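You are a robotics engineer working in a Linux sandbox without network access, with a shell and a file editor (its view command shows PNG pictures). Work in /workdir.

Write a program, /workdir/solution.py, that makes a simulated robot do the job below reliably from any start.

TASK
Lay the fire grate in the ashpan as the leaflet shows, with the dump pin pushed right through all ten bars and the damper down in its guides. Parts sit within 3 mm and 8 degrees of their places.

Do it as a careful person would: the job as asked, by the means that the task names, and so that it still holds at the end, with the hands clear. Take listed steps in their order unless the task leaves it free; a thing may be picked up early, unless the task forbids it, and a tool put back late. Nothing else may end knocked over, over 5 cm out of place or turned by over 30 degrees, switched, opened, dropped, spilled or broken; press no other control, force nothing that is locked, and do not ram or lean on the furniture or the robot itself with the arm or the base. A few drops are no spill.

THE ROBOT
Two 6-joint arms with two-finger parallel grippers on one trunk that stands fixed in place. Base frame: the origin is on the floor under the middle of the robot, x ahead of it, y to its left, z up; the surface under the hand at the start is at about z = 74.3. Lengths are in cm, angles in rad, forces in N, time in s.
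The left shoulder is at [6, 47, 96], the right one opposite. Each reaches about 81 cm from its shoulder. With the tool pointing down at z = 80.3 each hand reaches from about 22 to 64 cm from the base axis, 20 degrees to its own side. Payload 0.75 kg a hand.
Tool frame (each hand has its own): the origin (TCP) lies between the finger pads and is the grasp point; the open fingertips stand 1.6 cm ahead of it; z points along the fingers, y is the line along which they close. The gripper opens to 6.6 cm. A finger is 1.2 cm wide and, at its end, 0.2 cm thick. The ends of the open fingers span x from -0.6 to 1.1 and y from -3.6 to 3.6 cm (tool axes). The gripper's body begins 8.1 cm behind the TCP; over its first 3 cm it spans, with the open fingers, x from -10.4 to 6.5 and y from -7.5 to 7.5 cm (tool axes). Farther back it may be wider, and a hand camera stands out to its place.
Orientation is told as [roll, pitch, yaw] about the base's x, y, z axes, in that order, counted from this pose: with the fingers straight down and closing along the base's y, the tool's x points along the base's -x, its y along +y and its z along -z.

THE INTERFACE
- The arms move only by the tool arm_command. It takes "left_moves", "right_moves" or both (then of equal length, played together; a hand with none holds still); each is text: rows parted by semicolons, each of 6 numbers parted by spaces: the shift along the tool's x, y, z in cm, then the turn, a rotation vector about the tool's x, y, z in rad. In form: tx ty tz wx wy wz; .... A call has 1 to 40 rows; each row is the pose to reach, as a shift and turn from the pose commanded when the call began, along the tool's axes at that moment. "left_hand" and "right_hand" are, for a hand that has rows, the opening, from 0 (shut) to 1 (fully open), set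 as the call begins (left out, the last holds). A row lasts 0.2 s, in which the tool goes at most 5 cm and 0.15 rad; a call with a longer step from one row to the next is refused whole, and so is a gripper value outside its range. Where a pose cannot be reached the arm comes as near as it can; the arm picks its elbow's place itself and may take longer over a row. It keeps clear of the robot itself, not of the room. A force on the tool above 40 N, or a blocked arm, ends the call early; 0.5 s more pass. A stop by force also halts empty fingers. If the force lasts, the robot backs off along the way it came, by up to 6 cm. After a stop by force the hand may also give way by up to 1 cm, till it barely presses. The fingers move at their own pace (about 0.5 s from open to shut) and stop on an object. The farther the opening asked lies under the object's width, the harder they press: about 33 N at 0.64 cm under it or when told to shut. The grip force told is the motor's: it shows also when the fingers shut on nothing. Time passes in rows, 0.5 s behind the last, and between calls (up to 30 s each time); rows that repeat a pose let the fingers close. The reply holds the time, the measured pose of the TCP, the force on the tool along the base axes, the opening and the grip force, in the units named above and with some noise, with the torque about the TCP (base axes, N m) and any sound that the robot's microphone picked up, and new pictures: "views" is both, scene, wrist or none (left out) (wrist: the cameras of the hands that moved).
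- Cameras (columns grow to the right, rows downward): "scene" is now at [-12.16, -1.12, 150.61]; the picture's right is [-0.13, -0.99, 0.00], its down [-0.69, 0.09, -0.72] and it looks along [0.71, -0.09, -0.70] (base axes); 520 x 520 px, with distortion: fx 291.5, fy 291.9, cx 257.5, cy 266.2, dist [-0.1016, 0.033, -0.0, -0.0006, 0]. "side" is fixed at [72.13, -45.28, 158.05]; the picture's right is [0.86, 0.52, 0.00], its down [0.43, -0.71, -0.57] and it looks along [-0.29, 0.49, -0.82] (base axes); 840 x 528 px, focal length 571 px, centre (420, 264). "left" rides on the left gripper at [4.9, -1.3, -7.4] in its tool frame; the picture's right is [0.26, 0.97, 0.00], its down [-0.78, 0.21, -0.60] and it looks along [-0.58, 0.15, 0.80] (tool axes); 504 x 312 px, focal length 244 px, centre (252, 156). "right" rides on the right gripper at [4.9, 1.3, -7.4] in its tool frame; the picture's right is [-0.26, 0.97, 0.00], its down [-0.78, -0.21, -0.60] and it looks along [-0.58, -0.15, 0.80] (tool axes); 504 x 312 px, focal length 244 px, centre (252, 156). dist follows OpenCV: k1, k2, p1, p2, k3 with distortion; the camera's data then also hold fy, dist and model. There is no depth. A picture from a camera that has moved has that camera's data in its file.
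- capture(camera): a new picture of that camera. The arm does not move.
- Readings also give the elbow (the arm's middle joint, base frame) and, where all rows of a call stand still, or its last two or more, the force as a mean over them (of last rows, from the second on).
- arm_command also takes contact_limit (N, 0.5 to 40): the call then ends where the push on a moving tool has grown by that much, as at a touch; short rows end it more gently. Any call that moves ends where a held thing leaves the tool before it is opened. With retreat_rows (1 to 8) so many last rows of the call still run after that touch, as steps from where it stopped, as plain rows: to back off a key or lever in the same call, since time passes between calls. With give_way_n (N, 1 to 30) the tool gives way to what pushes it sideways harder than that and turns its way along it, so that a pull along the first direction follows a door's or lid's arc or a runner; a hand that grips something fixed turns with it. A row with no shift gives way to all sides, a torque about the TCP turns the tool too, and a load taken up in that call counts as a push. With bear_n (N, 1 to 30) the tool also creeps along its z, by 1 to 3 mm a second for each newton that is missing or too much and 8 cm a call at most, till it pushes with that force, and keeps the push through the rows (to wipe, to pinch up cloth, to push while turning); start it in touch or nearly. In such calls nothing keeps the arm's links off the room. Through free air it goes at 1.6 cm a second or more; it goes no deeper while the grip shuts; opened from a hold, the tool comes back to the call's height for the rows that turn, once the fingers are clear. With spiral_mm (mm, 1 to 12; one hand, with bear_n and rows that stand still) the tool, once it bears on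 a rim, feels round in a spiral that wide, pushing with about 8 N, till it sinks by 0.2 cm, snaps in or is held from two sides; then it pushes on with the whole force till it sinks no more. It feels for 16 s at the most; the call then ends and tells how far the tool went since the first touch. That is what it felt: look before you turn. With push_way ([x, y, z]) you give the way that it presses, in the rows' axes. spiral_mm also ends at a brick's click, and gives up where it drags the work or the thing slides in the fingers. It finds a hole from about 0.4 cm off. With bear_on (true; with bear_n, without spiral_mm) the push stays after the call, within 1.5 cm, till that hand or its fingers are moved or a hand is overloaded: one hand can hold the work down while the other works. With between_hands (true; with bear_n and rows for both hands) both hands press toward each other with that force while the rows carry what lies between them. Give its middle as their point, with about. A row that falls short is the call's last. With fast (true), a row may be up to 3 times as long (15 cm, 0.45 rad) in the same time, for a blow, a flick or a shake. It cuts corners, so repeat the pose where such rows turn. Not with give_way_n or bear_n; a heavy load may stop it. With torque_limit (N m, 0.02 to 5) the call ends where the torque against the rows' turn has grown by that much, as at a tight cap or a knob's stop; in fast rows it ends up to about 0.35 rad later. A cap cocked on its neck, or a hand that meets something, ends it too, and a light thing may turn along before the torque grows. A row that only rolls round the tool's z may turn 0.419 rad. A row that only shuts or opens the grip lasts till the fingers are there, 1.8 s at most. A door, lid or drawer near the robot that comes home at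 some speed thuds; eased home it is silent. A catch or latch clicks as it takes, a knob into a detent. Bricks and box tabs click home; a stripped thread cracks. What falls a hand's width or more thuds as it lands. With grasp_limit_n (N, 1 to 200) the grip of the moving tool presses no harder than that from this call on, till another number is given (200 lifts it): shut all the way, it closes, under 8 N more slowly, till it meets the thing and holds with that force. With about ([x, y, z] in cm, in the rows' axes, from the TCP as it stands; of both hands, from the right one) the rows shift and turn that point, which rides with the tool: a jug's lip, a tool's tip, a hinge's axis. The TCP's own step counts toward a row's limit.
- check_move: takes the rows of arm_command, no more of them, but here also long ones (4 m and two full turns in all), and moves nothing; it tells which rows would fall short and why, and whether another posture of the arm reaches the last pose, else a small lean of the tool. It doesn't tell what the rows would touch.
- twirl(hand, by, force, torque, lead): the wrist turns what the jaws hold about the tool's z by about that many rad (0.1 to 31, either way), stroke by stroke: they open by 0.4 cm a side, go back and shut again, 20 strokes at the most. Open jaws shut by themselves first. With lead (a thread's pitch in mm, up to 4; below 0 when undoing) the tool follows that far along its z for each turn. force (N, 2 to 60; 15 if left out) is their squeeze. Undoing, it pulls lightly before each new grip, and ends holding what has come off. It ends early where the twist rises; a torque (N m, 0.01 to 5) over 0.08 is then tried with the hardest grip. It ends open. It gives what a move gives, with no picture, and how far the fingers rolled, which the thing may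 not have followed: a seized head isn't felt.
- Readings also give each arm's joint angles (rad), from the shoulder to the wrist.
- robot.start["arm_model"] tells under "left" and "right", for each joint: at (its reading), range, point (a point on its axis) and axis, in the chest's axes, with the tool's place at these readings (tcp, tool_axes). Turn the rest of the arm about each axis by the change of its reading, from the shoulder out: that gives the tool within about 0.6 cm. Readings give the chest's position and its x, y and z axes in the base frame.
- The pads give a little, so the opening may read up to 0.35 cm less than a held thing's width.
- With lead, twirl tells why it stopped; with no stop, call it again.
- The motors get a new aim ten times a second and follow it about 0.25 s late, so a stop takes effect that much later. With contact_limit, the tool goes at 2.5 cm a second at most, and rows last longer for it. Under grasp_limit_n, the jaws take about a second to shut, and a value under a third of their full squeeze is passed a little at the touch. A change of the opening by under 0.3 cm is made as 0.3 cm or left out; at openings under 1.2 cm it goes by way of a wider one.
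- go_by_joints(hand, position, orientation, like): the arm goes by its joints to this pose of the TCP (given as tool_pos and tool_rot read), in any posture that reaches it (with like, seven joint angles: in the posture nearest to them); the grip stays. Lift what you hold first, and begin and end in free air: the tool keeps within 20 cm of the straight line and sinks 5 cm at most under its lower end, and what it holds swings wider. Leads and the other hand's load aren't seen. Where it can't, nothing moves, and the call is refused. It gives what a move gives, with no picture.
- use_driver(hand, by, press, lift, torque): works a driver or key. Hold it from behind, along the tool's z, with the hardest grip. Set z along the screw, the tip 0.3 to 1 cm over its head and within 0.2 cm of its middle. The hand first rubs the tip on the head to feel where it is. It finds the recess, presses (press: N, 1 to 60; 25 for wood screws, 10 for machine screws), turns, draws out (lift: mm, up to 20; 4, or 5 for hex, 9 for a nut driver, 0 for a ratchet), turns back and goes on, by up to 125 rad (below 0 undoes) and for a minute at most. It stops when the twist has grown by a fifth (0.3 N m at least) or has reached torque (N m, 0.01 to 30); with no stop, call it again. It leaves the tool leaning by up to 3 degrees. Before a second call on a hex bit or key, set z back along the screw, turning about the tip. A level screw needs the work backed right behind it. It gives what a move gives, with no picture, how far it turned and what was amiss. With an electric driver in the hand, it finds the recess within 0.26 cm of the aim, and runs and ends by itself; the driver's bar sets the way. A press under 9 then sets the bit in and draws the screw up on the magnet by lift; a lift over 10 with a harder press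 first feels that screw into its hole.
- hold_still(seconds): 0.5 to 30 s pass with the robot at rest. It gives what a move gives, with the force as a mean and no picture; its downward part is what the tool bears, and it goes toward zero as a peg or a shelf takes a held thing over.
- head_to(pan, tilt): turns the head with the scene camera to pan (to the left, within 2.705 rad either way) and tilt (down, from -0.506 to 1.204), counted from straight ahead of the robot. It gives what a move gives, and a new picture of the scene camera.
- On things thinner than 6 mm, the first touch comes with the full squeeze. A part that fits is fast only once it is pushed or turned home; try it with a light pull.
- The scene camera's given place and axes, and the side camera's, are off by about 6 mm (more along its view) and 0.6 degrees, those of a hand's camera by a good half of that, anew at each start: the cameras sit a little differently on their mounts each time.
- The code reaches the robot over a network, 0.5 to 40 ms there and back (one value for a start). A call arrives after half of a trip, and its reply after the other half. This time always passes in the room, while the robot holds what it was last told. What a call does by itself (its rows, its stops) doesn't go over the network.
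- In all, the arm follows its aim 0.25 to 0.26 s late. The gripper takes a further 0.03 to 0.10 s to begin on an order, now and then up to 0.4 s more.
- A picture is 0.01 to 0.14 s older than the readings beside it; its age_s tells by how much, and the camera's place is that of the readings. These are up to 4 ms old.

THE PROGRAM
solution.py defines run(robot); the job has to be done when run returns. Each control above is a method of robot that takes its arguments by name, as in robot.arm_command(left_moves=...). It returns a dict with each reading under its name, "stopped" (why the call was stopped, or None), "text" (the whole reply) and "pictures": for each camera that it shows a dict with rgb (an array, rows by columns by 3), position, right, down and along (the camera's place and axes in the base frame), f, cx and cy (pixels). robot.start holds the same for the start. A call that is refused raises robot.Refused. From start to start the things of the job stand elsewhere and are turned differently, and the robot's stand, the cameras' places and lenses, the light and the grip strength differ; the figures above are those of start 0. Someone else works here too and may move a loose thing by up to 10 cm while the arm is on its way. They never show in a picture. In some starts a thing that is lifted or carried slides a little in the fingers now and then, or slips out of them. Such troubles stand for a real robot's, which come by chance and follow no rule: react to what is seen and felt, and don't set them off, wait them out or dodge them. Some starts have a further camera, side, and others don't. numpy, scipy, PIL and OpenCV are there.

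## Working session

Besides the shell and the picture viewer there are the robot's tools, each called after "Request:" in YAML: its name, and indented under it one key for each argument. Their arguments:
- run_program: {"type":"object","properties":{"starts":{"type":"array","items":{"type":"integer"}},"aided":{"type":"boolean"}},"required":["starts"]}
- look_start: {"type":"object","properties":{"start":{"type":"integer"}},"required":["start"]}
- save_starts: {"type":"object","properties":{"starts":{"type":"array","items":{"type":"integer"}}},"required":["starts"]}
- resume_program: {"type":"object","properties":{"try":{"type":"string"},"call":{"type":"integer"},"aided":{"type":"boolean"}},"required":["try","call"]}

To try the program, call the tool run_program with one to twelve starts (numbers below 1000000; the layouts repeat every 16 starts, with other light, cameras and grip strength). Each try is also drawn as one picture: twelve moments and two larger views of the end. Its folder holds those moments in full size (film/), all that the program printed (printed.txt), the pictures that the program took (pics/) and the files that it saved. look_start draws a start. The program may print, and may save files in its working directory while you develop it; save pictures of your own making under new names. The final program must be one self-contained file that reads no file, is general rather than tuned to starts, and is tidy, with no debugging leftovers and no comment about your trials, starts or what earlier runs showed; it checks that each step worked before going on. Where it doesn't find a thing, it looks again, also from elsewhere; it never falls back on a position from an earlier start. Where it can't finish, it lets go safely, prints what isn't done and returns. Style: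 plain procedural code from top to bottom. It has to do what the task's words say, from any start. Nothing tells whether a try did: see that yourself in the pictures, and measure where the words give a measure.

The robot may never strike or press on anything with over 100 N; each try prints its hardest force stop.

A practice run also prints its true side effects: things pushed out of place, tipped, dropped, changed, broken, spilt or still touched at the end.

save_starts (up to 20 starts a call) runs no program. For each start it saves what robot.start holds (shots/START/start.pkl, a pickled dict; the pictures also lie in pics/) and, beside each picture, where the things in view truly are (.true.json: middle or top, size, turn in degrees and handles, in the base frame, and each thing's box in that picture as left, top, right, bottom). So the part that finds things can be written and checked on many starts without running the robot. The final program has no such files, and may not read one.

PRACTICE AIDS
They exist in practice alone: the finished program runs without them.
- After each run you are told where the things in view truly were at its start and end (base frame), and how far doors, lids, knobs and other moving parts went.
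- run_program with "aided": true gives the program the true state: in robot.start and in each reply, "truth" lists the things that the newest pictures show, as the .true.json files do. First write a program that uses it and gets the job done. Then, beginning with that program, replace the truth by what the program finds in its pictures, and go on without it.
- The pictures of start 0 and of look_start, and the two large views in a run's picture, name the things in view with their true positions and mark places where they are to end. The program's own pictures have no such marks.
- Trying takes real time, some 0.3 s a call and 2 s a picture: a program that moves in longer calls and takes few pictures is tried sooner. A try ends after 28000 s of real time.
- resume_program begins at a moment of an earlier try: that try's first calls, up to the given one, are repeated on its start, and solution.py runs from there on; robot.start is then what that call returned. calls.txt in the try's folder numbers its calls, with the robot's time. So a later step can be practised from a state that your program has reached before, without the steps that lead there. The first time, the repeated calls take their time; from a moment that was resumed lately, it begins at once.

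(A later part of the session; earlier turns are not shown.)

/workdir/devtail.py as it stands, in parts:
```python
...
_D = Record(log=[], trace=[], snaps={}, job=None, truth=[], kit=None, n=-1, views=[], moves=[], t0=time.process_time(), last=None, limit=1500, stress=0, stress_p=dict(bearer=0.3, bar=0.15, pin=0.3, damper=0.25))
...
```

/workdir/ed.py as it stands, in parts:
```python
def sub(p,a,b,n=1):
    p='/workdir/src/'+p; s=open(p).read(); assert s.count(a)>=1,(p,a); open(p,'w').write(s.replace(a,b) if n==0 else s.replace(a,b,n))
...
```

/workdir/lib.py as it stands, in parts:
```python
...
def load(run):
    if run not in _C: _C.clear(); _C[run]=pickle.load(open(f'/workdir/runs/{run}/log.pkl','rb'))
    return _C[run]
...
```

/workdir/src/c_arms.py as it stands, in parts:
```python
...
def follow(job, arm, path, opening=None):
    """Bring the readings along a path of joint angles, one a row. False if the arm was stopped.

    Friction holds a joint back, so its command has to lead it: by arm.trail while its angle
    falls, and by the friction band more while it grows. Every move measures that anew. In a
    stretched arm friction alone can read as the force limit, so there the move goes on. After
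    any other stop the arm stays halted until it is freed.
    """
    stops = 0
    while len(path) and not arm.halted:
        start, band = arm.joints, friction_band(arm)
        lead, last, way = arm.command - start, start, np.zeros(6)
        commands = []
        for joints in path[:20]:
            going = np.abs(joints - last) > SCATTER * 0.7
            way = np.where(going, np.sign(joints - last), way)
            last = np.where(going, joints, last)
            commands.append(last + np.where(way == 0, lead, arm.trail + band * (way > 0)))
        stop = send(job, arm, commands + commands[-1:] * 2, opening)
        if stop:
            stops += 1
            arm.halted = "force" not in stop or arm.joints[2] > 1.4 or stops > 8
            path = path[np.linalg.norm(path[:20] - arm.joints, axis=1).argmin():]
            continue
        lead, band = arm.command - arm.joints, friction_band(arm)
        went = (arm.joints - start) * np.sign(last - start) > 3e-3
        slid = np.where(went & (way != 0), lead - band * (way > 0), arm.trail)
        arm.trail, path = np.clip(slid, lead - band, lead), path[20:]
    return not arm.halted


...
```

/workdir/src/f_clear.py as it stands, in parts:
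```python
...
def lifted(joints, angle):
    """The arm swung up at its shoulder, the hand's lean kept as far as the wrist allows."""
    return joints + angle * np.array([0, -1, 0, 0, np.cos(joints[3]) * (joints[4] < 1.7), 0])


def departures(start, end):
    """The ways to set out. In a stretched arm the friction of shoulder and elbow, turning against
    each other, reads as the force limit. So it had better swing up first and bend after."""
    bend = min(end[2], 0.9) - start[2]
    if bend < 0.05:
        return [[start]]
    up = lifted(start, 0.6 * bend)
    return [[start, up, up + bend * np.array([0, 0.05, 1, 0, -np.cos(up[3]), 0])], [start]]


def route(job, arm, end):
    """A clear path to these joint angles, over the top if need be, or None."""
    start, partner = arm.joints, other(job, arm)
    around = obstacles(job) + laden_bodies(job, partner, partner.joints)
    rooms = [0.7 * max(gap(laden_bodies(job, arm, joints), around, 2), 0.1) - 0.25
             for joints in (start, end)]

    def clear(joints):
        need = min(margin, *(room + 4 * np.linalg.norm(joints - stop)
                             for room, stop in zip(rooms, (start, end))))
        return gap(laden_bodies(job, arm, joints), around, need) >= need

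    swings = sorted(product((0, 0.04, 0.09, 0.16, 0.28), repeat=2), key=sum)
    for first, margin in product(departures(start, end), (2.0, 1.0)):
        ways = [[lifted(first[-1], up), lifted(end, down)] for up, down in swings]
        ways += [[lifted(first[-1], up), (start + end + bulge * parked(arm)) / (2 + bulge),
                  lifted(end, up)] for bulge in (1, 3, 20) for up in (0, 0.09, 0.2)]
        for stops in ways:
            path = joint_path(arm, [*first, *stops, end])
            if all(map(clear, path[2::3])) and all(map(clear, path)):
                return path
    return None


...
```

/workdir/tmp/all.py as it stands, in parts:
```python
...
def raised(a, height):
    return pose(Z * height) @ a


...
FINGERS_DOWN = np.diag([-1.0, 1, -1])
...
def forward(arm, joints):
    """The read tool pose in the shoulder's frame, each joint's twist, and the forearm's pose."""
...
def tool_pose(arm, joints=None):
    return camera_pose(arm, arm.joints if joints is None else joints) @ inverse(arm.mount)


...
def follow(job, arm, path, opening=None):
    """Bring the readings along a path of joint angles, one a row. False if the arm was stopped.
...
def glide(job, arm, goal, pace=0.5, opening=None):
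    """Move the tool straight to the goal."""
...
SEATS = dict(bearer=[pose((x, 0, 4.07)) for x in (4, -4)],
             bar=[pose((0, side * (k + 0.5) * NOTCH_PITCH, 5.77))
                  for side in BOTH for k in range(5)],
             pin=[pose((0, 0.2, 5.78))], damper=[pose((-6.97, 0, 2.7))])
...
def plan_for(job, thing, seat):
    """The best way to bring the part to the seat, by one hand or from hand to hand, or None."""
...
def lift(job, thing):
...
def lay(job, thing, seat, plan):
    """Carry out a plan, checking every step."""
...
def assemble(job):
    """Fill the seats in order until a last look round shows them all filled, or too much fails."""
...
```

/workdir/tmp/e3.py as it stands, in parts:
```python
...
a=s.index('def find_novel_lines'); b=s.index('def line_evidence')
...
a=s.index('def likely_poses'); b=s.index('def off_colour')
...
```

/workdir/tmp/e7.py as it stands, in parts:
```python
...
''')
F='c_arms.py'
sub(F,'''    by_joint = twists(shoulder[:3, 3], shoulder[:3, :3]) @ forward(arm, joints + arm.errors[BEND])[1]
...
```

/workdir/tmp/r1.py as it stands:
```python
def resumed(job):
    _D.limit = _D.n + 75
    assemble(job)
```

```bash
cd /workdir && cat > tmp/q1.py <<'EOF'
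import sys; sys.path.insert(0,'/workdir')
from lib import *
D=load('029_start52')
for m in D['moves']:
    if m['arm']=='right' and m['where'].startswith('carry') and m['load']=='bearer':
        print(m['where'],m['j0'],m['c0']-m['j0']); print(m['path'][:10]); print(m['j1'])
for n in (88,89,93,100,104,107):
    print(n,D['log'][n]['kw']['right_moves'][:420]); print(D['log'][n]['r']['text'][:600])
EOF
python tmp/q1.py
```

```text
carry/travel/go_to [ 0.633  1.091  0.718 -0.636  0.753  0.994] [-0.001 -0.063 -0.024 -0.003  0.003  0.   ]
[[ 0.633  1.06   0.718 -0.636  0.778  0.994]
 [ 0.633  1.029  0.718 -0.636  0.803  0.994]
 [ 0.633  0.998  0.718 -0.636  0.827  0.994]
 [ 0.633  1.001  0.769 -0.636  0.786  0.994]
 [ 0.633  1.003  0.821 -0.636  0.745  0.994]
 [ 0.633  1.006  0.872 -0.636  0.703  0.994]
 [ 0.633  0.976  0.872 -0.636  0.728  0.994]
 [ 0.633  0.946  0.872 -0.636  0.752  0.994]
 [ 0.633  0.916  0.872 -0.636  0.776  0.994]
 [ 0.675  0.916  0.872 -0.658  0.8    1.039]]
[ 0.633  1.056  0.716 -0.63   0.825  0.989]
carry/travel/go_to [ 0.634  1.026  0.647 -0.58   0.921  0.902] [-0.    -0.03  -0.005 -0.002 -0.004  0.002]
[[ 0.634  0.992  0.647 -0.58   0.949  0.902]
 [ 0.634  0.958  0.647 -0.58   0.977  0.902]
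 [ 0.634  0.924  0.647 -0.58   1.006  0.902]
 [ 0.634  0.891  0.647 -0.58   1.034  0.902]
 [ 0.634  0.893  0.703 -0.58   0.987  0.902]
 [ 0.634  0.896  0.759 -0.58   0.94   0.902]
 [ 0.634  0.899  0.816 -0.58   0.893  0.902]
 [ 0.634  0.902  0.872 -0.58   0.846  0.902]
 [ 0.634  0.862  0.872 -0.58   0.879  0.902]
 [ 0.675  0.868  0.872 -0.608  0.892  0.957]]
[ 1.008  0.984  0.856 -0.83   0.959  1.403]
88 -1.47141 -0.13203 -1.31043 0.00725 -0.01105 0.01277; -2.90282 -0.29665 -2.65468 0.01432 -0.02184 0.02586; -4.29292 -0.49365 -4.03119 0.02120 -0.03236 0.03926; -1.76772 -0.69326 -2.21679 0.02754 0.00171 0.01344; 0.82654 -0.97984 -0.51192 0.03351 0.03631 -0.01176; 2.63974 -1.07458 0.36550 0.02218 0.05736 -0.03337; 4.49896 -1.21800 1.16309 0.01040 0.07915 -0.05397; 2.29881 -1.02715 -0.45668 0.00616 0.05402 -0.03790; 0.1
t: 195.7
left_tool_pos: [26.71, 40.07, 102.05]
left_tool_rot: [0.002, 0.0, 0.0]
left_wrist_force: [-1.0, 0.6, -3.4]
left_ft_torque: [-0.19, -0.22, -0.04]
left_opening: 4.75
left_finger_force: 0.1
left_joint angles: [0.325, -0.459, 0.0, 2.147, -0.002, 1.456, 0.325]
left_elbow: [-1.51, 49.51, 125.5]
right_tool_pos: [66.93, -13.0, 83.26]
right_tool_rot: [-0.003, -0.758, -0.04]
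right_wrist_force: [12.6, 8.8, -1.0]
right_ft_torque: [-0.42, 0.23, -0.24]
right_opening: 4.05
right_finger_force: 27.7
right_joint angles: [0.632, 1.089, 0.0, 0.714, -0.634, 0.813, 0.991]
right_elbow: [29.68, -29.7, 104.6]
89 -1.61582 0.50210 -1.13307 -0.02711 -0.03020 0.00830; -3.21676 0.97027 -2.31854 -0.05402 -0.06064 0.01641; -4.49389 0.58378 -3.70271 -0.04047 -0.06665 0.03010; -5.81709 0.29587 -5.12721 -0.03379 -0.07680 0.04401; -3.53321 0.26384 -3.27766 -0.02883 -0.04644 0.01896; -1.18074 0.15026 -1.51574 -0.02421 -0.01557 -0.00552; 0.58834 0.12819 -0.54489 -0.03518 0.00484 -0.02811; 2.40791 0.05326 0.35146 -0.04662 0.02604 -0.04973
t: 197.1
left_tool_pos: [26.72, 40.07, 102.05]
left_tool_rot: [0.002, 0.0, 0.0]
left_wrist_force: [-1.7, 1.6, -0.9]
left_ft_torque: [-0.21, -0.22, 0.0]
left_opening: 4.75
left_finger_force: 0.2
left_joint angles: [0.325, -0.459, 0.0, 2.147, -0.002, 1.456, 0.325]
left_elbow: [-1.51, 49.51, 125.5]
right_tool_pos: [66.85, -12.93, 83.39]
right_tool_rot: [-0.007, -0.754, -0.028]
right_wrist_force: [-13.0, -9.3, 0.6]
right_ft_torque: [-0.38, 0.22, -0.26]
right_opening: 4.05
right_finger_force: 27.4
right_joint angles: [0.632, 1.086, 0.0, 0.714, -0.625, 0.813, 0.976]
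right_elbow: [29.6, -29.71, 104.7
93 -1.74237 0.53552 -1.08658 -0.02629 -0.03481 0.01120; -3.47127 1.03403 -2.23426 -0.05241 -0.06979 0.02222; -4.74180 0.64492 -3.62694 -0.03887 -0.07582 0.03601; -6.05838 0.35430 -5.06044 -0.03218 -0.08598 0.04999; -3.64616 0.28892 -3.12564 -0.02565 -0.05282 0.02338; -1.15928 0.13275 -1.29032 -0.01948 -0.01912 -0.00262; 0.60872 0.11187 -0.31514 -0.03049 0.00138 -0.02526; 2.42760 0.03847 0.58540 -0.04198 0.02267 -0.04693
t: 202.9
left_tool_pos: [26.72, 40.07, 102.07]
left_tool_rot: [0.003, 0.0, 0.0]
left_wrist_force: [-0.5, 0.8, -1.2]
left_ft_torque: [-0.12, -0.16, 0.04]
left_opening: 4.75
left_finger_force: 0.0
left_joint angles: [0.325, -0.459, 0.0, 2.147, -0.002, 1.456, 0.325]
left_elbow: [-1.51, 49.51, 125.5]
right_tool_pos: [67.09, -12.77, 84.76]
right_tool_rot: [0.011, -0.776, -0.04]
right_wrist_force: [-26.1, -20.1, -1.7]
right_ft_torque: [0.12, -0.28, 0.23]
right_opening: 4.05
right_finger_force: 27.2
right_joint angles: [0.634, 1.065, 0.0, 0.719, -0.635, 0.806, 0.986]
right_elbow: [29.51, -29.8, 105.3
100 -1.35590 -0.13602 -1.40260 -0.00136 -0.01374 0.01320; -2.67344 -0.30610 -2.83145 -0.00285 -0.02731 0.02654; -3.96513 -0.70101 -4.45955 0.00365 -0.03550 0.04187; -5.20095 -1.13376 -6.11440 0.00987 -0.04336 0.05748; -6.37965 -1.60370 -7.79385 0.01580 -0.05088 0.07337; -4.29982 -1.42031 -5.68950 0.02272 -0.02253 0.04549; -2.13034 -1.32381 -3.66426 0.02914 0.00640 0.01810; -0.46349 -1.19363 -2.40181 0.01908 0.02284 -0.00
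t: 213.1
left_tool_pos: [26.72, 40.11, 102.06]
left_tool_rot: [0.005, 0.0, 0.0]
left_wrist_force: [3.9, -0.6, 3.2]
left_ft_torque: [-0.05, 0.35, 0.02]
left_opening: 4.75
left_finger_force: 0.0
left_joint angles: [0.325, -0.459, 0.0, 2.145, -0.005, 1.456, 0.325]
left_elbow: [-1.51, 49.51, 125.5]
right_tool_pos: [66.6, -13.46, 88.98]
right_tool_rot: [-0.03, -0.736, -0.04]
right_wrist_force: [-27.6, -18.9, -2.6]
right_ft_torque: [-0.32, 0.2, -0.22]
right_opening: 4.05
right_finger_force: 27.6
right_joint angles: [0.634, 1.023, 0.0, 0.641, -0.569, 0.962, 0.892]
right_elbow: [29.1, -30.0, 106.52]
r
104 -2.02734 0.20999 -1.72124 -0.02559 -0.04351 0.01710; -3.20175 -0.33240 -3.34852 -0.01288 -0.04666 0.03271; -4.42079 -0.78936 -5.00795 -0.00671 -0.05445 0.04853; -5.58269 -1.28447 -6.69050 -0.00083 -0.06188 0.06462; -3.70365 -1.03841 -4.68494 0.00401 -0.03754 0.03860; -1.74420 -0.86810 -2.74211 0.00839 -0.01264 0.01302; -0.09625 -0.71698 -1.45467 -0.00150 0.00361 -0.01365; 1.62734 -0.62680 -0.23762 -0.01215 0.02084 -0
t: 218.3
left_tool_pos: [26.71, 40.12, 102.03]
left_tool_rot: [0.007, -0.002, 0.0]
left_wrist_force: [2.7, -0.1, 2.3]
left_ft_torque: [0.0, 0.27, 0.01]
left_opening: 4.75
left_finger_force: 0.0
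left_joint angles: [0.326, -0.459, 0.0, 2.147, -0.005, 1.456, 0.325]
left_elbow: [-1.51, 49.51, 125.5]
right_tool_pos: [66.51, -13.7, 89.52]
right_tool_rot: [-0.035, -0.742, -0.042]
right_wrist_force: [-24.9, -17.1, -3.7]
right_ft_torque: [-0.38, 0.24, -0.26]
right_opening: 4.05
right_finger_force: 27.7
right_joint angles: [0.634, 1.005, 0.0, 0.658, -0.579, 0.963, 0.899]
right_elbow: [29.0, -30.11, 107.
107 -1.79952 0.30749 -1.43852 -0.02677 -0.03830 0.01704; -3.57274 0.56360 -2.94180 -0.05343 -0.07668 0.03396; -4.65834 -0.06479 -4.60007 -0.04124 -0.07915 0.05010; -5.78861 -0.60989 -6.29281 -0.03555 -0.08631 0.06640; -3.71743 -0.35544 -4.09970 -0.02722 -0.05737 0.03690; -1.55188 -0.19782 -1.98309 -0.01939 -0.02781 0.00789; 0.07708 -0.01960 -0.67509 -0.02904 -0.01190 -0.01908; 1.78238 0.09536 0.56539 -0.03944 0.00500 -0.
t: 224.1
left_tool_pos: [26.7, 40.12, 102.01]
left_tool_rot: [0.007, -0.002, 0.0]
left_wrist_force: [2.2, -0.6, 2.0]
left_ft_torque: [0.0, 0.23, 0.01]
left_opening: 4.75
left_finger_force: 0.0
left_joint angles: [0.326, -0.459, 0.0, 2.149, -0.007, 1.454, 0.325]
left_elbow: [-1.51, 49.51, 125.5]
right_tool_pos: [64.62, -14.14, 89.39]
right_tool_rot: [-0.052, -0.716, 0.025]
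right_wrist_force: [-21.7, -15.4, -2.2]
right_ft_torque: [0.14, -0.29, 0.22]
right_opening: 4.05
right_finger_force: 27.4
right_joint angles: [0.635, 0.894, 0.0, 0.869, -0.576, 0.876, 0.89]
right_elbow: [27.81, -30.9, 110.19]
```

```bash
cd /workdir && cp -r src tmp/src_029 && cat ed.py && cat tmp/r1.py && python - <<'EOF'
s = open('src/f_clear.py').read()
old = s[s.index("def departures(start, end):"):s.index("def route(job, arm, end):")]
new = '''def departures(start, end):
    """The ways to set out. In a stretched arm the friction of shoulder and elbow, turning against
    each other, reads as the force limit. So it had better swing up first and bend after, and the
    two joints turn round together, at rest."""
    def turn_round(joints, way):
        return [joints + way * step * np.array([0, 1, 1, 0, 0, 0]) for step in (0, -1e-4, 4e-3)]

    bend = min(end[2], 1.0) - start[2]
    if bend < 0.1:
        return [[start]]
    up = lifted(start, 0.6 * bend) - (0, 0, 0.03, 0, 0, 0)
    bent = up + bend * np.array([0, 0.05, 1, 0, -np.cos(up[3]), 0])
    return [[*turn_round(start, -1), *turn_round(up, 1), *turn_round(bent, -1)], [start]]


'''
open('src/f_clear.py', 'w').write(s.replace(old, new))
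open('tmp/r1.py', 'w').write('''
def resumed(job):
    _D.limit = _D.n + 45
    lift(job, job.things[1]); assemble(job)
''')
EOF
python resume.py 029_start52 85 tmp/r1.py
```

```text
def sub(p,a,b,n=1):
    p='/workdir/src/'+p; s=open(p).read(); assert s.count(a)>=1,(p,a); open(p,'w').write(s.replace(a,b) if n==0 else s.replace(a,b,n))
def tail(p,a,b):
    p='/workdir/src/'+p; s=open(p).read(); open(p,'w').write(s[:s.index(a)]+b)
def span(p,a,z,b):
    p='/workdir/src/'+p; s=open(p).read(); i=s.index(a); j=s.index(z,i); open(p,'w').write(s[:i]+b+s[j:])
def resumed(job):
    _D.limit = _D.n + 75
    assemble(job)
```

Request:
resume_program:
  try: "029_start52"
  call: 86

```text
start 52: the program ran to its end; ended at 266 s after 45 calls; force stops 17, the hardest at 40 N; side effects: none; picture: runs/030_start52/film.png
truly, at the start (base frame, cm): notched bearer middle [68.5, 18.5, 77.4], turned -90.0 degrees; notched bearer middle [68.5, -8.5, 77.4], turned -90.0 degrees; fire bar middle [56.0, 17.8, 76.7], turned -90.0 degrees; fire bar middle [56.0, 20.7, 76.7], turned -90.0 degrees; fire bar middle [56.0, 23.6, 76.7], turned -90.0 degrees; fire bar middle [56.0, 26.5, 76.7], turned -90.0 degrees; fire bar middle [56.0, 29.4, 76.7], turned -90.0 degrees; fire bar middle [56.0, -7.8, 76.7], turned -90.0 degrees; fire bar middle [56.0, -10.7, 76.7], turned -90.0 degrees; fire bar middle [56.0, -13.6, 76.7], turned -90.0 degrees; fire bar middle [56.0, -16.5, 76.7], turned -90.0 degrees; fire bar middle [56.0, -19.4, 76.7], turned -90.0 degrees; damper middle [37.5, -2.6, 75.1], turned -110.0 degrees; dump pin middle [43.4, 18.5, 77.2], turned 0.0 degrees; safety valve middle [50.5, 36.5, 76.9], turned -90.0 degrees; grease cup middle [42.5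, 36.5, 75.8], turned -90.0 degrees
truly, at the end (base frame, cm): notched bearer middle [60.0, 5.0, 79.6], turned -90.0 degrees; notched bearer middle [52.0, 5.0, 79.6], turned -90.0 degrees; fire bar middle [56.0, 17.8, 76.7], turned -90.0 degrees; fire bar middle [56.0, 20.7, 76.7], turned -90.0 degrees; fire bar middle [56.0, 23.6, 76.7], turned -90.0 degrees; fire bar middle [56.0, 26.5, 76.7], turned -90.0 degrees; fire bar middle [56.0, 29.4, 76.7], turned -90.0 degrees; fire bar middle [56.0, -7.8, 76.7], turned -90.0 degrees; fire bar middle [56.0, -10.7, 76.7], turned -90.0 degrees; fire bar middle [56.0, -13.6, 76.7], turned -90.0 degrees; fire bar middle [56.0, -16.5, 76.7], turned -90.0 degrees; fire bar middle [56.0, -19.4, 76.7], turned -90.0 degrees; damper middle [37.5, -2.6, 75.1], turned -110.0 degrees; dump pin middle [43.4, 18.5, 77.2], turned 0.0 degrees; grease cup middle [42.5, 43.5, 75.8], turned -90.0 degrees; grease cup middle [42.5, 36.5, 75.8], turned -90.0 degrees
88 97 lay bearer 1 False
Traceback (most recent call last):
  File "solution.py", line 2464, in run
    kit = _D.kit; w = _wrap(robot); _D.kit = kit; _D.job = _thaw(state, w); _D.last = robot.start; resumed(_D.job)
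                                                                                                   ~~~~~~~^^^^^^^^
  File "solution.py", line 2477, in resumed
    lift(job, job.things[1]); assemble(job)
                              ~~~~~~~~^^^^^
  File "solution.py", line 2312, in assemble
    elif not lay(job, thing, seat, plan):
             ~~~^^^^^^^^^^^^^^^^^^^^^^^^
  File "solution.py", line 2441, in _g
    r = f(job, *a, **k)
  File "solution.py", line 2259, in lay
    if not grasp(job, thing, pick.arm, pick.grip, pick.opening):
           ~~~~~^^^^^^^^^^^^^^^^^^^^^^^^^^^^^^^^^^^^^^^^^^^^^^^
  File "solution.py", line 1808, in grasp
    if not travel(job, arm, goal(backs[0]), opening):
           ~~~~~~^^^^^^^^^^^^^^^^^^^^^^^^^^^^^^^^^^^
  File "solution.py", line 1098, in travel
    return go_to(job, arm, joints_for(arm, goal), opening)
  File "solution.py", line 1091, in go_to
    arrived = path is not None and follow(job, arm, path, opening)
                                   ~~~~~~^^^^^^^^^^^^^^^^^^^^^^^^^
  File "solution.py", line 2410, in _follow
    ok = _fo(job, arm, path, *a, **k); r = _D.last
  File "solution.py", line 396, in follow
    stop = send(job, arm, commands + commands[-1:] * 2, opening)
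  File "solution.py", line 366, in send
    reply = job.robot.arm_command(**order)
  File "solution.py", line 2386, in call
    if _D.n > _D.limit: raise SystemExit
                        ^^^^^^^^^^^^^^^^
SystemExit

calls 131 cpu 7 t 266.3
```

```bash
cd /workdir && cut -c1-200 runs/030_start52/trace.txt | head -50; cat > tmp/q1.py <<'EOF'
import sys; sys.path.insert(0,'/workdir')
from lib import *
D=load('030_start52')
for m in D['moves']:
    if m['arm']=='right' and m['where'].startswith('carry') and m['load']=='bearer':
        print(m['where'],m['j0'],m['c0']-m['j0']); print(m['path'][:20]); print(m['j1'])
for n in list(range(86,112)):
    e=D['log'][n]; r=e['r']
    print(n,e['name'],r.get('t'),r.get('right_tool_pos'),r.get('right_wrist_force'),np.round(r.get('right_joint angles',[0]),3), (r.get('stopped') or '')[:18])
EOF
python tmp/q1.py
```

```text
85 MARK lift bearer 1 cpu 0
86 r resumed/lift/glide 7 tip [ 12.41 -17.07   6.47] miss [0.31 0.13 0.68] [  0   0 -16  -4   2  14] o 4.05 t 193.4 
87 r lift/holding/spot LOOK 87 #0  [-0.03 -0.01 -0.  ] 1:65/314
87       held bearer 1 at [ 12.088 -13.78    4.889  -0.014   0.047  -0.003] change [ 0.213 -0.006  0.196  0.008  0.037  0.003] 
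87 RESULT lift bearer 1 True
87 MARK take_stock cpu 1
88 r take_stock/free_arm/glide 10 tip [ 12.36 -17.14  11.32] miss [0.03 0.07 0.16] [ 0 -1 -3  3  0 -3] o 4.05 t 196.9 
88 RESULT take_stock None
88 MARK lay bearer 1 seat [-4.   0.   4.1] right -> right cost 0.7 cpu 1
89 EVENT arm_command stopped in row 7 (right hand): the force on the tool passed its limit at 40 N (the readings are from after the stop); the commanded pose is now the measured one None
90 EVENT arm_command stopped in row 3 (right hand): the force on the tool passed its limit at 40 N (the readings are from after the stop); the commanded pose is now the measured one None
91 EVENT arm_command stopped in row 3 (right hand): the force on the tool passed its limit at 40 N (the readings are from after the stop); the commanded pose is now the measured one None
92 EVENT arm_command stopped in row 7 (right hand): the force on the tool passed its limit at 40 N (the readings are from after the stop); the commanded pose is now the measured one None
93 EVENT arm_command stopped in row 6 (right hand): the force on the tool passed its limit at 40 N (the readings are from after the stop); the commanded pose is now the measured one None
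94 EVENT arm_command stopped in row 3 (right hand): the force on the tool passed its limit at 40 N (the readings are from after the stop); the commanded pose is now the measured one None
95 EVENT arm_command stopped in row 6 (right hand): the force on the tool passed its limit at 40 N (the readings are from after the stop); the commanded pose is now the measured one None
96 EVENT arm_command stopped in row 4 (right hand): the force on the tool passed its limit at 40 N (the readings are from after the stop); the commanded pose is now the measured one None
97 EVENT arm_command stopped in row 6 (right hand): the force on the tool passed its limit at 40 N (the readings are from after the stop); the commanded pose is now the measured one None
97 r carry/travel/go_to 24 tip [ 12.15 -18.06  15.31] miss [-15.96  14.75  -4.69] [ 377  -14  212 -254   44  489] o 4.05 t 209.9 ('STOP', [])
97 RESULT lay bearer 1 False
97 MARK take_stock cpu 1
98 r take_stock/free_arm/glide 10 tip [ 12.07 -18.09  19.06] miss [0.09 0.04 1.25] [  0 -12 -11   1   3  -3] o 4.05 t 212.9 
100 RESULT take_stock None
100 MARK lay bearer 1 seat [-4.   0.   4.1] right -> right cost 0.7 cpu 1
101 EVENT arm_command stopped in row 6 (right hand): the force on the tool passed its limit at 40 N (the readings are from after the stop); the commanded pose is now the measured one None
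102 EVENT arm_command stopped in row 7 (right hand): the force on the tool passed its limit at 40 N (the readings are from after the stop); the commanded pose is now the measured one None
103 EVENT arm_command stopped in row 3 (right hand): the force on the tool passed its limit at 40 N (the readings are from after the stop); the commanded pose is now the measured one None
104 EVENT arm_command stopped in row 5 (right hand): the force on the tool passed its limit at 40 N (the readings are from after the stop); the commanded pose is now the measured one None
105 EVENT arm_command stopped in row 4 (right hand): the force on the tool passed its limit at 40 N (the readings are from after the stop); the commanded pose is now the measured one None
106 EVENT arm_command stopped in row 3 (right hand): the force on the tool passed its limit at 40 N (the readings are from after the stop); the commanded pose is now the measured one None
107 EVENT arm_command stopped in row 3 (right hand): the force on the tool passed its limit at 40 N (the readings are from after the stop); the commanded pose is now the measured one None
109 r carry/travel/go_to 28 tip [-3.8  -3.27 10.66] miss [-0.01 -0.04 -0.04] [-1 -3  5  4 -4 -2] o 4.05 t 232.0 
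110 l post_watcher/travel/go_to 14 tip [-13.87  10.65  14.6 ] miss [ 0.31 -0.1   0.31] [ -1   1 -12  -8   5   4] o 6.56 t 235.9 
112 lr line_up/holding/spot LOOK 111 #1  [-0.02 -0.    0.01] [ 0.02  0.01 -0.  ] 0:81/432 1:79/412 2:78/46 3:97/41 4:100/71 5:98/67 6:98/56 7:97/43 8:96/32 13:96/25 14:81/61
112       held bearer 1 at [-3.903 -0.002  8.979 -0.004 -0.103  0.001] change [-0.107  0.     0.105 -0.004 -0.101 -0.004] 
113 r line_up/steer/glide 4 tip [-3.74 -3.39  8.82] miss [-0.07  0.08  0.08] [ 1 -4  5 -1 -4  0] o 4.05 t 238.7 
114 r line_up/steer/settle 1 tip [-3.73 -3.38  8.83] miss [-0.06  0.09  0.03] [ 0  1 -4  7  2 -8] o 4.05 t 239.9 
115 r line_up/steer/settle 1 tip [-3.81 -3.3   8.74] miss [0.02 0.01 0.11] [ 0 -2  1  0 -1  3] o 4.05 t 241.1 
117 lr line_up/holding/spot LOOK 116 #3  [-0.01 -0.    0.  ] [-0.01 -0.02 -0.  ] 0:89/502 1:84/447 2:85/182 3:97/45 4:98/57 5:98/64 6:97/49 7:100/40 8:96/30 13:95/24 14:79/64
117       held bearer 1 at [-4.018 -0.007  7.212 -0.003 -0.017 -0.001] change [-0.024 -0.     0.019  0.002 -0.023  0.001] 
118 EVENT arm_command stopped in row 8 (right hand): the force on the tool passed its limit at 40 N (the readings are from after the stop); the commanded pose is now the measured one None
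119 r lower_in/steer/glide 6 tip [-3.8  -3.33  5.62] miss [0.01 0.01 0.13] [-2 -5  5  7 -5 -7] o 4.05 t 245.4 
121 lr lower_in/holding/spot LOOK 120 #5  [-0.01 -0.01  0.01] [-0.   -0.    0.01] 0:88/589 1:87/203 2:85/220 3:94/37 4:94/34 5:100/47 6:100/35 7:100/24 8:90/30 13:95/23 14:72/65
121       held bearer 1 at [-3.994 -0.014  4.103 -0.003 -0.005 -0.005] change [-0.014  0.     0.006  0.     0.     0.001] 
122 r lay/lower_in/let_go open 4.8 -> 4.75 force 0.0
123 r lower_in/let_go/glide 5 tip [-5.83 -3.39  7.91] miss [ 0.04  0.07 -0.02] [  0   5 -10   3   4  -5] o 4.75 t 250.4 
125 lr lay/lower_in/spot LOOK 124 #7  [-0.  0.  0.] [ 0.    0.   -0.02] 0:87/587 1:89/267 2:88/252 3:93/47 4:98/79 5:100/60 6:95/47 7:100/36 8:96/30 13:100/23 14:84/65
125 RESULT lay bearer 1 True
125 MARK take_stock cpu 5
127 r free_arm/park/go_to 36 tip [-29.46 -44.97  25.63] miss [ 0.19 -0.4  -0.62] [-29  32  -2   8   6 -20] o 4.75 t 260.9 
carry/travel/go_to [ 0.633  1.026  0.683 -0.581  0.836  0.913] [-0.001 -0.061 -0.032  0.002  0.007 -0.005]
[[ 0.633  1.026  0.683 -0.581  0.836  0.913]
 [ 0.633  1.022  0.679 -0.581  0.836  0.913]
 [ 0.633  0.995  0.672 -0.581  0.859  0.913]
 [ 0.633  0.967  0.666 -0.581  0.883  0.913]
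 [ 0.633  0.94   0.659 -0.581  0.907  0.913]
 [ 0.633  0.913  0.653 -0.581  0.93   0.913]
 [ 0.633  0.913  0.652 -0.581  0.93   0.913]
 [ 0.633  0.917  0.657 -0.581  0.93   0.913]
 [ 0.633  0.918  0.718 -0.581  0.878  0.913]
 [ 0.633  0.92   0.78  -0.581  0.825  0.913]
 [ 0.633  0.922  0.841 -0.581  0.773  0.913]
 [ 0.633  0.922  0.841 -0.581  0.773  0.913]
 [ 0.633  0.918  0.837 -0.581  0.773  0.913]
 [ 0.675  0.918  0.841 -0.609  0.797  0.966]
 [ 0.717  0.918  0.845 -0.637  0.821  1.02 ]
 [ 0.759  0.918  0.849 -0.664  0.846  1.074]
 [ 0.8    0.917  0.852 -0.692  0.87   1.128]
 [ 0.842  0.917  0.856 -0.72   0.894  1.181]
 [ 0.884  0.917  0.86  -0.748  0.919  1.235]
 [ 0.926  0.917  0.864 -0.775  0.943  1.289]]
[ 0.633  0.971  0.659 -0.577  0.921  0.907]
carry/travel/go_to [ 0.634  1.007  0.49  -0.516  1.064  0.797] [-0.    -0.041 -0.015 -0.007  0.001  0.002]
[[ 0.634  1.007  0.49  -0.516  1.064  0.797]
 [ 0.634  1.003  0.486 -0.516  1.064  0.797]
 [ 0.634  0.966  0.482 -0.516  1.097  0.797]
 [ 0.634  0.928  0.477 -0.516  1.13   0.797]
 [ 0.634  0.891  0.473 -0.516  1.163  0.797]
 [ 0.634  0.853  0.469 -0.516  1.196  0.797]
 [ 0.634  0.816  0.464 -0.516  1.23   0.797]
 [ 0.634  0.778  0.46  -0.516  1.263  0.797]
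 [ 0.634  0.778  0.46  -0.516  1.263  0.797]
 [ 0.634  0.782  0.464 -0.516  1.263  0.797]
 [ 0.634  0.785  0.527 -0.516  1.208  0.797]
 [ 0.634  0.788  0.59  -0.516  1.152  0.797]
 [ 0.634  0.79   0.652 -0.516  1.097  0.797]
 [ 0.634  0.793  0.715 -0.516  1.042  0.797]
 [ 0.634  0.795  0.778 -0.516  0.986  0.797]
 [ 0.634  0.798  0.841 -0.516  0.931  0.797]
 [ 0.634  0.798  0.841 -0.516  0.931  0.797]
 [ 0.634  0.794  0.837 -0.516  0.931  0.797]
 [ 0.671  0.81   0.84  -0.547  0.935  0.857]
 [ 0.709  0.826  0.844 -0.579  0.938  0.917]]
[ 1.011  0.959  0.866 -0.835  0.969  1.398]
86 arm_command 193.4 [67.33, -12.08, 83.32] [8.3, 7.2, -11.5] [ 0.632  1.093  0.     0.716 -0.635  0.752  0.993] 
87 capture None None None [0] 
88 arm_command 196.9 [67.31, -12.12, 88.18] [1.1, -0.9, -11.6] [ 0.634  1.03   0.     0.675 -0.579  0.838  0.909] 
89 arm_command 198.8 [67.06, -12.78, 89.11] [14.1, 10.6, 1.6] [ 0.634  1.023  0.     0.651 -0.572  0.906  0.902] stopped in row 7 (
90 arm_command 199.8 [67.11, -12.51, 88.86] [-27.9, -20.7, -3.7] [ 0.632  1.021  0.     0.665 -0.571  0.878  0.899] stopped in row 3 (
91 arm_command 200.9 [67.14, -12.58, 88.92] [-24.4, -18.0, -2.3] [ 0.634  1.019  0.     0.67  -0.579  0.876  0.909] stopped in row 3 (
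92 arm_command 202.7 [66.92, -13.01, 90.21] [-28.6, -21.6, -4.7] [ 0.634  1.     0.     0.661 -0.576  0.918  0.904] stopped in row 7 (
93 arm_command 204.3 [67.04, -13.06, 90.8] [-28.0, -21.6, -4.8] [ 0.634  0.995  0.     0.654 -0.579  0.923  0.908] stopped in row 6 (
94 arm_command 205.4 [67.13, -12.71, 91.04] [-13.6, -9.3, -2.9] [ 0.634  0.99   0.     0.66  -0.576  0.901  0.908] stopped in row 3 (
95 arm_command 207.1 [67.17, -12.92, 91.74] [-7.5, -5.5, -1.5] [ 0.634  0.984  0.     0.648 -0.579  0.922  0.908] stopped in row 6 (
96 arm_command 208.2 [67.18, -12.77, 91.64] [-3.4, -1.9, -0.4] [ 0.634  0.983  0.     0.656 -0.576  0.908  0.904] stopped in row 4 (
97 arm_command 209.9 [67.09, -12.97, 92.16] [-16.0, -12.3, -3.6] [ 0.634  0.976  0.     0.653 -0.578  0.925  0.906] stopped in row 6 (
98 arm_command 212.9 [67.04, -12.96, 95.94] [-30.0, -22.7, -6.0] [ 0.634  1.005  0.     0.463 -0.517  1.077  0.792] 
99 go_by_joints 213.7 [66.98, -12.93, 95.09] [20.4, 16.0, 0.8] [ 0.634  1.014  0.     0.466 -0.513  1.077  0.791] 
100 go_by_joints 214.4 [66.94, -12.92, 94.71] [22.5, 17.3, 1.0] [ 0.634  1.014  0.     0.478 -0.513  1.07   0.794] 
101 arm_command 216.1 [66.48, -13.47, 94.32] [16.5, 12.2, 0.8] [ 0.634  1.007  0.     0.494 -0.517  1.1    0.796] stopped in row 6 (
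102 arm_command 217.9 [66.36, -13.58, 95.4] [13.4, 9.8, 2.1] [ 0.634  1.009  0.     0.45  -0.508  1.138  0.784] stopped in row 7 (
103 arm_command 219.1 [66.49, -13.43, 94.56] [-8.6, -7.6, -3.6] [ 0.632  1.009  0.     0.482 -0.506  1.107  0.787] stopped in row 3 (
104 arm_command 220.6 [66.16, -13.78, 98.69] [-26.1, -18.4, -7.5] [ 0.635  0.956  0.     0.459 -0.51   1.148  0.787] stopped in row 5 (
105 arm_command 221.8 [65.87, -14.11, 98.93] [-28.1, -19.9, -7.5] [ 0.634  0.948  0.     0.461 -0.511  1.169  0.796] stopped in row 4 (
106 arm_command 223.0 [66.12, -13.96, 98.54] [-9.0, -7.0, -2.0] [ 0.634  0.949  0.     0.478 -0.517  1.141  0.791] stopped in row 3 (
107 arm_command 224.1 [66.05, -13.82, 99.34] [-26.8, -19.7, -8.2] [ 0.634  0.939  0.     0.469 -0.508  1.145  0.789] stopped in row 3 (
108 arm_command 229.7 [58.39, -5.53, 90.18] [3.3, 2.2, 2.6] [ 0.82   0.899  0.     0.848 -0.668  0.942  1.091] 
109 arm_command 232.0 [50.97, 1.77, 87.18] [-1.6, -3.7, 1.4] [ 1.011  0.963  0.     0.86  -0.831  0.972  1.395] 
110 arm_command 235.9 [50.91, 1.72, 87.05] [-2.3, -5.7, 1.9] [ 1.011  0.963  0.     0.862 -0.833  0.974  1.395] 
111 capture None None None [0] 
```

```bash
cd /workdir && cp tmp/src_029/f_clear.py src/f_clear.py && cat > tmp/r1.py <<'EOF'
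def resumed(job):
    _D.limit = _D.n + 250
    thing = job.things[1]; arm = thing.on
    lift(job, thing); glide(job, arm, raised(tool_pose(arm), 2)); home = arm.joints.copy()
    def go(name, goal, n):
        n0 = _D.n; a = arm.joints.copy(); arm.halted = False
        follow(job, arm, list(np.linspace(a, goal, n + 1)[1:]))
        st = [(e['r'].get('stopped') or '')[11:17] for e in _D.log[n0 + 1:]]
        print(name, n, a[1:3], '->', arm.joints[1:3], st, _D.last['right_wrist_force']); arm.halted = False
    def back():
        up = home.copy(); up[1] = min(arm.joints[1], home[1] - 0.02); go('  back1', up, 20); go('  back2', home, 10)
    for n in (20, 10, 4):
        up = lifted(home, 0.14); go('up', up, n)
        go('bend', arm.joints + 0.25 * np.array([0, 0.05, 1, 0, -0.8, 0]), n)
        back()
    for n in (20, 8):
        go('direct', home + np.array([0, -0.14, 0.25, 0, -0.1, 0]), n); back()
    for n in (10, 4):
        go('up-', lifted(home, 0.14) - (0, 0, 0.02, 0, 0, 0), n)
        go('bend', arm.joints + 0.25 * np.array([0, 0.05, 1, 0, -0.8, 0]), n)
        back()
    target = home + np.array([0, -0.14, 0.25, 0, -0.1, 0])
    aim = forward(arm, target + arm.trail)[0]
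    angles = Rotation.from_matrix(aim[:3, :3] @ FINGERS_DOWN).as_euler("xyz")
    r = job.robot.go_by_joints(hand=arm.name, position=(aim[:3, 3] + arm.root).tolist(), orientation=angles.tolist(), like=np.insert(target, 2, 0).tolist())
    print('joints', r['stopped'], r['right_joint angles'], r['t'])
EOF
python resume.py 029_start52 85 tmp/r1.py
```

```text
(no output)
```

Request:
resume_program:
  try: "029_start52"
  call: 86

```text
start 52: the program ran to its end; ended at 337 s after 72 calls; force stops 46, the hardest at 41 N; side effects: none; picture: runs/031_start52/film.png
truly, at the start (base frame, cm): notched bearer middle [68.5, 18.5, 77.4], turned -90.0 degrees; notched bearer middle [68.5, -8.5, 77.4], turned -90.0 degrees; fire bar middle [56.0, 17.8, 76.7], turned -90.0 degrees; fire bar middle [56.0, 20.7, 76.7], turned -90.0 degrees; fire bar middle [56.0, 23.6, 76.7], turned -90.0 degrees; fire bar middle [56.0, 26.5, 76.7], turned -90.0 degrees; fire bar middle [56.0, 29.4, 76.7], turned -90.0 degrees; fire bar middle [56.0, -7.8, 76.7], turned -90.0 degrees; fire bar middle [56.0, -10.7, 76.7], turned -90.0 degrees; fire bar middle [56.0, -13.6, 76.7], turned -90.0 degrees; fire bar middle [56.0, -16.5, 76.7], turned -90.0 degrees; fire bar middle [56.0, -19.4, 76.7], turned -90.0 degrees; damper middle [37.5, -2.6, 75.1], turned -110.0 degrees; dump pin middle [43.4, 18.5, 77.2], turned 0.0 degrees; safety valve middle [50.5, 36.5, 76.9], turned -90.0 degrees; grease cup middle [42.5, 36.5, 75.8], turned -90.0 degrees
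truly, at the end (base frame, cm): notched bearer middle [60.0, 5.0, 79.6], turned -90.0 degrees; notched bearer middle [71.5, -9.3, 75.8], turned -90.0 degrees; fire bar middle [56.0, 17.8, 76.7], turned -90.0 degrees; fire bar middle [56.0, 20.7, 76.7], turned -90.0 degrees; fire bar middle [56.0, 23.6, 76.7], turned -90.0 degrees; fire bar middle [56.0, 26.5, 76.7], turned -90.0 degrees; fire bar middle [56.0, 29.4, 76.7], turned -90.0 degrees; fire bar middle [56.0, -7.8, 76.7], turned -90.0 degrees; fire bar middle [56.0, -10.7, 76.7], turned -90.0 degrees; fire bar middle [56.0, -13.6, 76.7], turned -90.0 degrees; fire bar middle [56.0, -16.5, 76.7], turned -90.0 degrees; fire bar middle [56.0, -19.4, 76.7], turned -90.0 degrees; damper middle [37.5, -2.6, 75.1], turned -110.0 degrees; dump pin middle [43.4, 18.5, 77.2], turned 0.0 degrees; ashpan middle [55.6, 5.0, 79.0], turned -90.0 degrees; grate kit board middle [56.0, 5.0, 75.9], turned -90.0 degrees
up 20 [1.062 0.704] -> [0.944 0.7  ] ['row 6 ', 'row 10', ''] [19.2, 14.5, -8.0]
bend 20 [0.944 0.7  ] -> [0.979 0.942] ['row 2 ', ''] [7.0, 6.9, 1.5]
  back1 20 [0.979 0.942] -> [0.976 0.703] [''] [-28.4, -21.9, -3.1]
  back2 10 [0.976 0.703] -> [1.056 0.699] [''] [1.0, 1.4, 3.6]
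up 10 [1.056 0.699] -> [0.94  0.703] ['row 8 ', 'row 7 ', 'row 4 ', 'row 6 ', ''] [13.0, 8.4, -6.2]
bend 10 [0.94  0.703] -> [0.968 0.948] [''] [-12.4, -10.4, 1.9]
  back1 20 [0.968 0.948] -> [0.968 0.703] [''] [-28.0, -22.3, -3.2]
  back2 10 [0.968 0.703] -> [1.064 0.702] [''] [-27.1, -20.0, 0.4]
up 4 [1.064 0.702] -> [1.037 0.722] ['row 4 ', 'row 3 ', 'row 5 ', 'row 5 ', 'row 5 ', 'row 5 ', 'row 6 ', 'row 5 ', 'row 5 '] [-9.1, -6.0, -0.5]
bend 4 [1.037 0.722] -> [1.023 0.928] [''] [19.5, 12.5, 18.7]
  back1 20 [1.023 0.928] -> [1.067 0.836] ['row 11'] [-1.5, -1.7, -0.6]
  back2 10 [1.067 0.836] -> [1.059 0.711] [''] [-6.9, -5.8, -5.8]
direct 20 [1.059 0.711] -> [0.929 0.978] ['row 4 ', 'row 4 ', 'row 4 ', 'row 5 ', ''] [26.9, 20.2, -9.2]
  back1 20 [0.929 0.978] -> [0.913 0.726] [''] [-3.0, -5.2, -12.1]
  back2 10 [0.913 0.726] -> [1.081 0.643] [''] [-30.6, -22.6, -0.4]
direct 8 [1.081 0.643] -> [0.936 0.967] ['row 3 ', 'row 5 ', 'row 3 ', 'row 3 ', 'row 5 ', 'row 4 ', 'row 5 ', ''] [27.0, 21.2, -8.7]
  back1 20 [0.936 0.967] -> [0.924 0.712] [''] [12.0, 9.5, -6.0]
  back2 10 [0.924 0.712] -> [1.09  0.647] [''] [-30.0, -23.5, 0.2]
up- 10 [1.09  0.647] -> [1.03  0.676] ['row 4 ', 'row 4 ', 'row 4 ', 'row 5 ', 'row 5 ', 'row 5 ', 'row 4 ', 'row 4 ', 'row 5 '] [-28.1, -21.6, -2.5]
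bend 10 [1.03  0.676] -> [1.053 0.907] [''] [18.8, 15.2, 5.6]
  back1 20 [1.053 0.907] -> [1.038 0.728] [''] [-4.2, -4.6, -9.9]
  back2 10 [1.038 0.728] -> [1.088 0.672] [''] [-29.5, -23.3, -0.1]
up- 4 [1.088 0.672] -> [1.072 0.699] ['row 3 ', 'row 5 ', 'row 3 ', 'row 3 ', 'row 3 ', 'row 4 ', 'row 4 ', 'row 4 ', 'row 5 '] [-26.2, -20.2, -1.3]
bend 4 [1.072 0.699] -> [1.079 0.893] ['row 6 '] [-21.2, -17.6, 5.1]
  back1 20 [1.079 0.893] -> [1.06  0.694] [''] [22.0, 17.6, -5.6]
  back2 10 [1.06  0.694] -> [1.074 0.707] [''] [-4.3, -2.9, 4.1]
joints stopped (right hand): the force on the tool passed its limit at 41 N (the readings are from after the stop); the commanded pose is now the measured one [0.628, 0.979, 0.0, 0.846, -0.609, 0.749, 0.969] 336.5
calls 157 cpu 2 t 336.5
```

```bash
cd /workdir && python - <<'EOF'
from ed import *
sub('c_arms.py', '''            path = path[np.linalg.norm(path[:20] - arm.joints, axis=1).argmin():]
            continue
''', '''            path = path[np.linalg.norm(path[:20] - arm.joints, axis=1).argmin():]
            path = [*np.linspace(arm.joints, path[:3][-1], 21)[1:], *path[3:]]
            continue
''')
sub('c_arms.py', '''    stretched arm friction alone can read as the force limit, so there the move goes on. After
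    any other stop the arm stays halted until it is freed.
''', '''    stretched arm friction alone can read as the force limit, so there the move goes on, slowly
    at first. After any other stop the arm stays halted until it is freed.
''')
open('tmp/r1.py', 'w').write('''
def resumed(job):
    _D.limit = _D.n + 45
    thing = job.things[1]; lift(job, thing); lay(job, thing, SEATS['bearer'][1], plan_for(job, thing, SEATS['bearer'][1]))
''')
EOF
python resume.py 029_start52 85 tmp/r1.py
```

```text
(no output)
```

Request:
resume_program:
  try: "029_start52"
  call: 86

```text
start 52: the program ran to its end; ended at 243 s after 17 calls; force stops 9, the hardest at 40 N; side effects: grate bearer1 is still touched; picture: runs/032_start52/film.png
truly, at the start (base frame, cm): notched bearer middle [68.5, 18.5, 77.4], turned -90.0 degrees; notched bearer middle [68.5, -8.5, 77.4], turned -90.0 degrees; fire bar middle [56.0, 17.8, 76.7], turned -90.0 degrees; fire bar middle [56.0, 20.7, 76.7], turned -90.0 degrees; fire bar middle [56.0, 23.6, 76.7], turned -90.0 degrees; fire bar middle [56.0, 26.5, 76.7], turned -90.0 degrees; fire bar middle [56.0, 29.4, 76.7], turned -90.0 degrees; fire bar middle [56.0, -7.8, 76.7], turned -90.0 degrees; fire bar middle [56.0, -10.7, 76.7], turned -90.0 degrees; fire bar middle [56.0, -13.6, 76.7], turned -90.0 degrees; fire bar middle [56.0, -16.5, 76.7], turned -90.0 degrees; fire bar middle [56.0, -19.4, 76.7], turned -90.0 degrees; damper middle [37.5, -2.6, 75.1], turned -110.0 degrees; dump pin middle [43.4, 18.5, 77.2], turned 0.0 degrees; safety valve middle [50.5, 36.5, 76.9], turned -90.0 degrees; grease cup middle [42.5, 36.5, 75.8], turned -90.0 degrees
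truly, at the end (base frame, cm): notched bearer middle [60.0, 5.0, 79.6], turned -90.0 degrees; notched bearer middle [68.3, -9.5, 83.4], turned -92.0 degrees; fire bar middle [56.0, 17.8, 76.7], turned -90.0 degrees; fire bar middle [56.0, 20.7, 76.7], turned -90.0 degrees; fire bar middle [56.0, 23.6, 76.7], turned -90.0 degrees; fire bar middle [56.0, 26.5, 76.7], turned -90.0 degrees; fire bar middle [56.0, 29.4, 76.7], turned -90.0 degrees; fire bar middle [56.0, -7.8, 76.7], turned -90.0 degrees; fire bar middle [56.0, -10.7, 76.7], turned -90.0 degrees; fire bar middle [56.0, -13.6, 76.7], turned -90.0 degrees; fire bar middle [56.0, -16.5, 76.7], turned -90.0 degrees; fire bar middle [56.0, -19.4, 76.7], turned -90.0 degrees; damper middle [37.5, -2.6, 75.1], turned -110.0 degrees; dump pin middle [43.4, 18.5, 77.2], turned 0.0 degrees; ashpan middle [55.6, 5.0, 79.0], turned -90.0 degrees; grate kit board middle [56.0, 5.0, 75.9], turned -90.0 degrees
87 102 lay bearer 1 False
calls 102 cpu 2 t 242.8
```

```bash
cd /workdir && cat > tmp/q1.py <<'EOF'
import sys; sys.path.insert(0,'/workdir')
from lib import *
run=sys.argv[1]
D=load(run)
for m in D['moves']:
    if m['arm']=='right' and m['where'].startswith('carry') and m['load']=='bearer':
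        print(m['where'],m['j0'],m['c0']-m['j0']); print(m['path'][:12]); print(m['j1'])
for n in range(86,min(len(D['log']),112)):
    e=D['log'][n]; r=e['r']
    print(n,e['name'],r.get('t'),r.get('right_tool_pos'),r.get('right_wrist_force'),np.round(r.get('right_joint angles',[0]),3), (r.get('stopped') or '')[:18], e['kw'].get('right_moves','').count(';')+1)
EOF
python tmp/q1.py 032_start52
```

```text
carry/travel/go_to [ 0.633  1.089  0.723 -0.638  0.749  0.996] [-0.001 -0.061 -0.028 -0.001  0.006 -0.002]
[[ 0.633  1.059  0.723 -0.638  0.773  0.996]
 [ 0.633  1.029  0.723 -0.638  0.797  0.996]
 [ 0.633  1.     0.723 -0.638  0.821  0.996]
 [ 0.633  1.002  0.772 -0.638  0.781  0.996]
 [ 0.633  1.005  0.822 -0.638  0.742  0.996]
 [ 0.633  1.007  0.871 -0.638  0.702  0.996]
 [ 0.633  0.977  0.871 -0.638  0.726  0.996]
 [ 0.633  0.947  0.871 -0.638  0.75   0.996]
 [ 0.633  0.917  0.871 -0.638  0.774  0.996]
 [ 0.675  0.917  0.871 -0.659  0.798  1.041]
 [ 0.717  0.917  0.871 -0.681  0.822  1.085]
 [ 0.758  0.917  0.871 -0.702  0.847  1.13 ]]
[ 0.633  1.035  0.727 -0.633  0.814  0.995]
86 arm_command 193.4 [67.33, -12.08, 83.32] [8.3, 7.2, -11.5] [ 0.632  1.093  0.     0.716 -0.635  0.752  0.993]  9
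87 capture None None None [0]  1
88 arm_command 196.2 [66.94, -12.94, 83.21] [-10.0, -7.8, -0.4] [ 0.632  1.089  0.     0.714 -0.632  0.808  0.988] stopped in row 4 ( 25
89 arm_command 197.7 [66.9, -12.78, 83.14] [-13.3, -10.3, -0.3] [ 0.632  1.089  0.     0.717 -0.625  0.799  0.977] stopped in row 5 ( 22
90 arm_command 202.6 [66.99, -12.88, 83.59] [7.0, 5.2, -10.6] [ 0.632  1.086  0.     0.709 -0.628  0.813  0.984]  22
91 arm_command 203.7 [66.95, -13.02, 83.58] [-7.8, -5.6, 0.8] [ 0.632  1.084  0.     0.712 -0.63   0.819  0.988] stopped in row 3 ( 23
92 arm_command 208.5 [66.9, -13.07, 83.57] [-17.7, -13.5, -0.9] [ 0.632  1.08   0.     0.719 -0.634  0.815  0.988] stopped in row 22  22
93 arm_command 213.5 [67.21, -12.89, 84.39] [23.7, 17.1, -6.6] [ 0.634  1.079  0.     0.702 -0.637  0.817  0.991]  22
94 arm_command 218.4 [66.91, -13.04, 85.2] [5.9, 4.6, -11.3] [ 0.634  1.051  0.     0.728 -0.632  0.826  0.988]  22
95 arm_command 220.4 [67.29, -12.76, 86.2] [-3.8, -3.6, -1.6] [ 0.632  1.045  0.     0.714 -0.634  0.815  0.993] stopped in row 8 ( 24
96 arm_command 223.9 [67.05, -12.9, 85.97] [-17.7, -13.4, -1.7] [ 0.634  1.042  0.     0.723 -0.627  0.824  0.986] stopped in row 15  22
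97 arm_command 228.8 [67.5, -12.59, 87.18] [-13.9, -10.2, -6.9] [ 0.634  1.04   0.     0.696 -0.63   0.822  0.984]  22
98 arm_command 230.3 [67.02, -12.96, 85.68] [-16.6, -12.8, -1.4] [ 0.634  1.042  0.     0.735 -0.637  0.813  0.991] stopped in row 5 ( 23
99 arm_command 235.3 [67.43, -12.77, 87.08] [-13.5, -10.3, -6.7] [ 0.634  1.038  0.     0.703 -0.635  0.827  0.993]  22
100 arm_command 236.7 [67.13, -12.73, 86.01] [2.9, 2.9, -2.1] [ 0.634  1.04   0.     0.73  -0.632  0.806  0.995] stopped in row 5 ( 24
101 arm_command 241.7 [67.3, -12.79, 86.89] [-4.0, -3.2, -8.7] [ 0.634  1.037  0.     0.71  -0.632  0.826  0.984]  22
102 arm_command 242.8 [67.18, -12.76, 86.37] [-7.1, -4.8, -1.9] [ 0.632  1.037  0.     0.723 -0.63   0.813  0.991] stopped in row 3 ( 24
```

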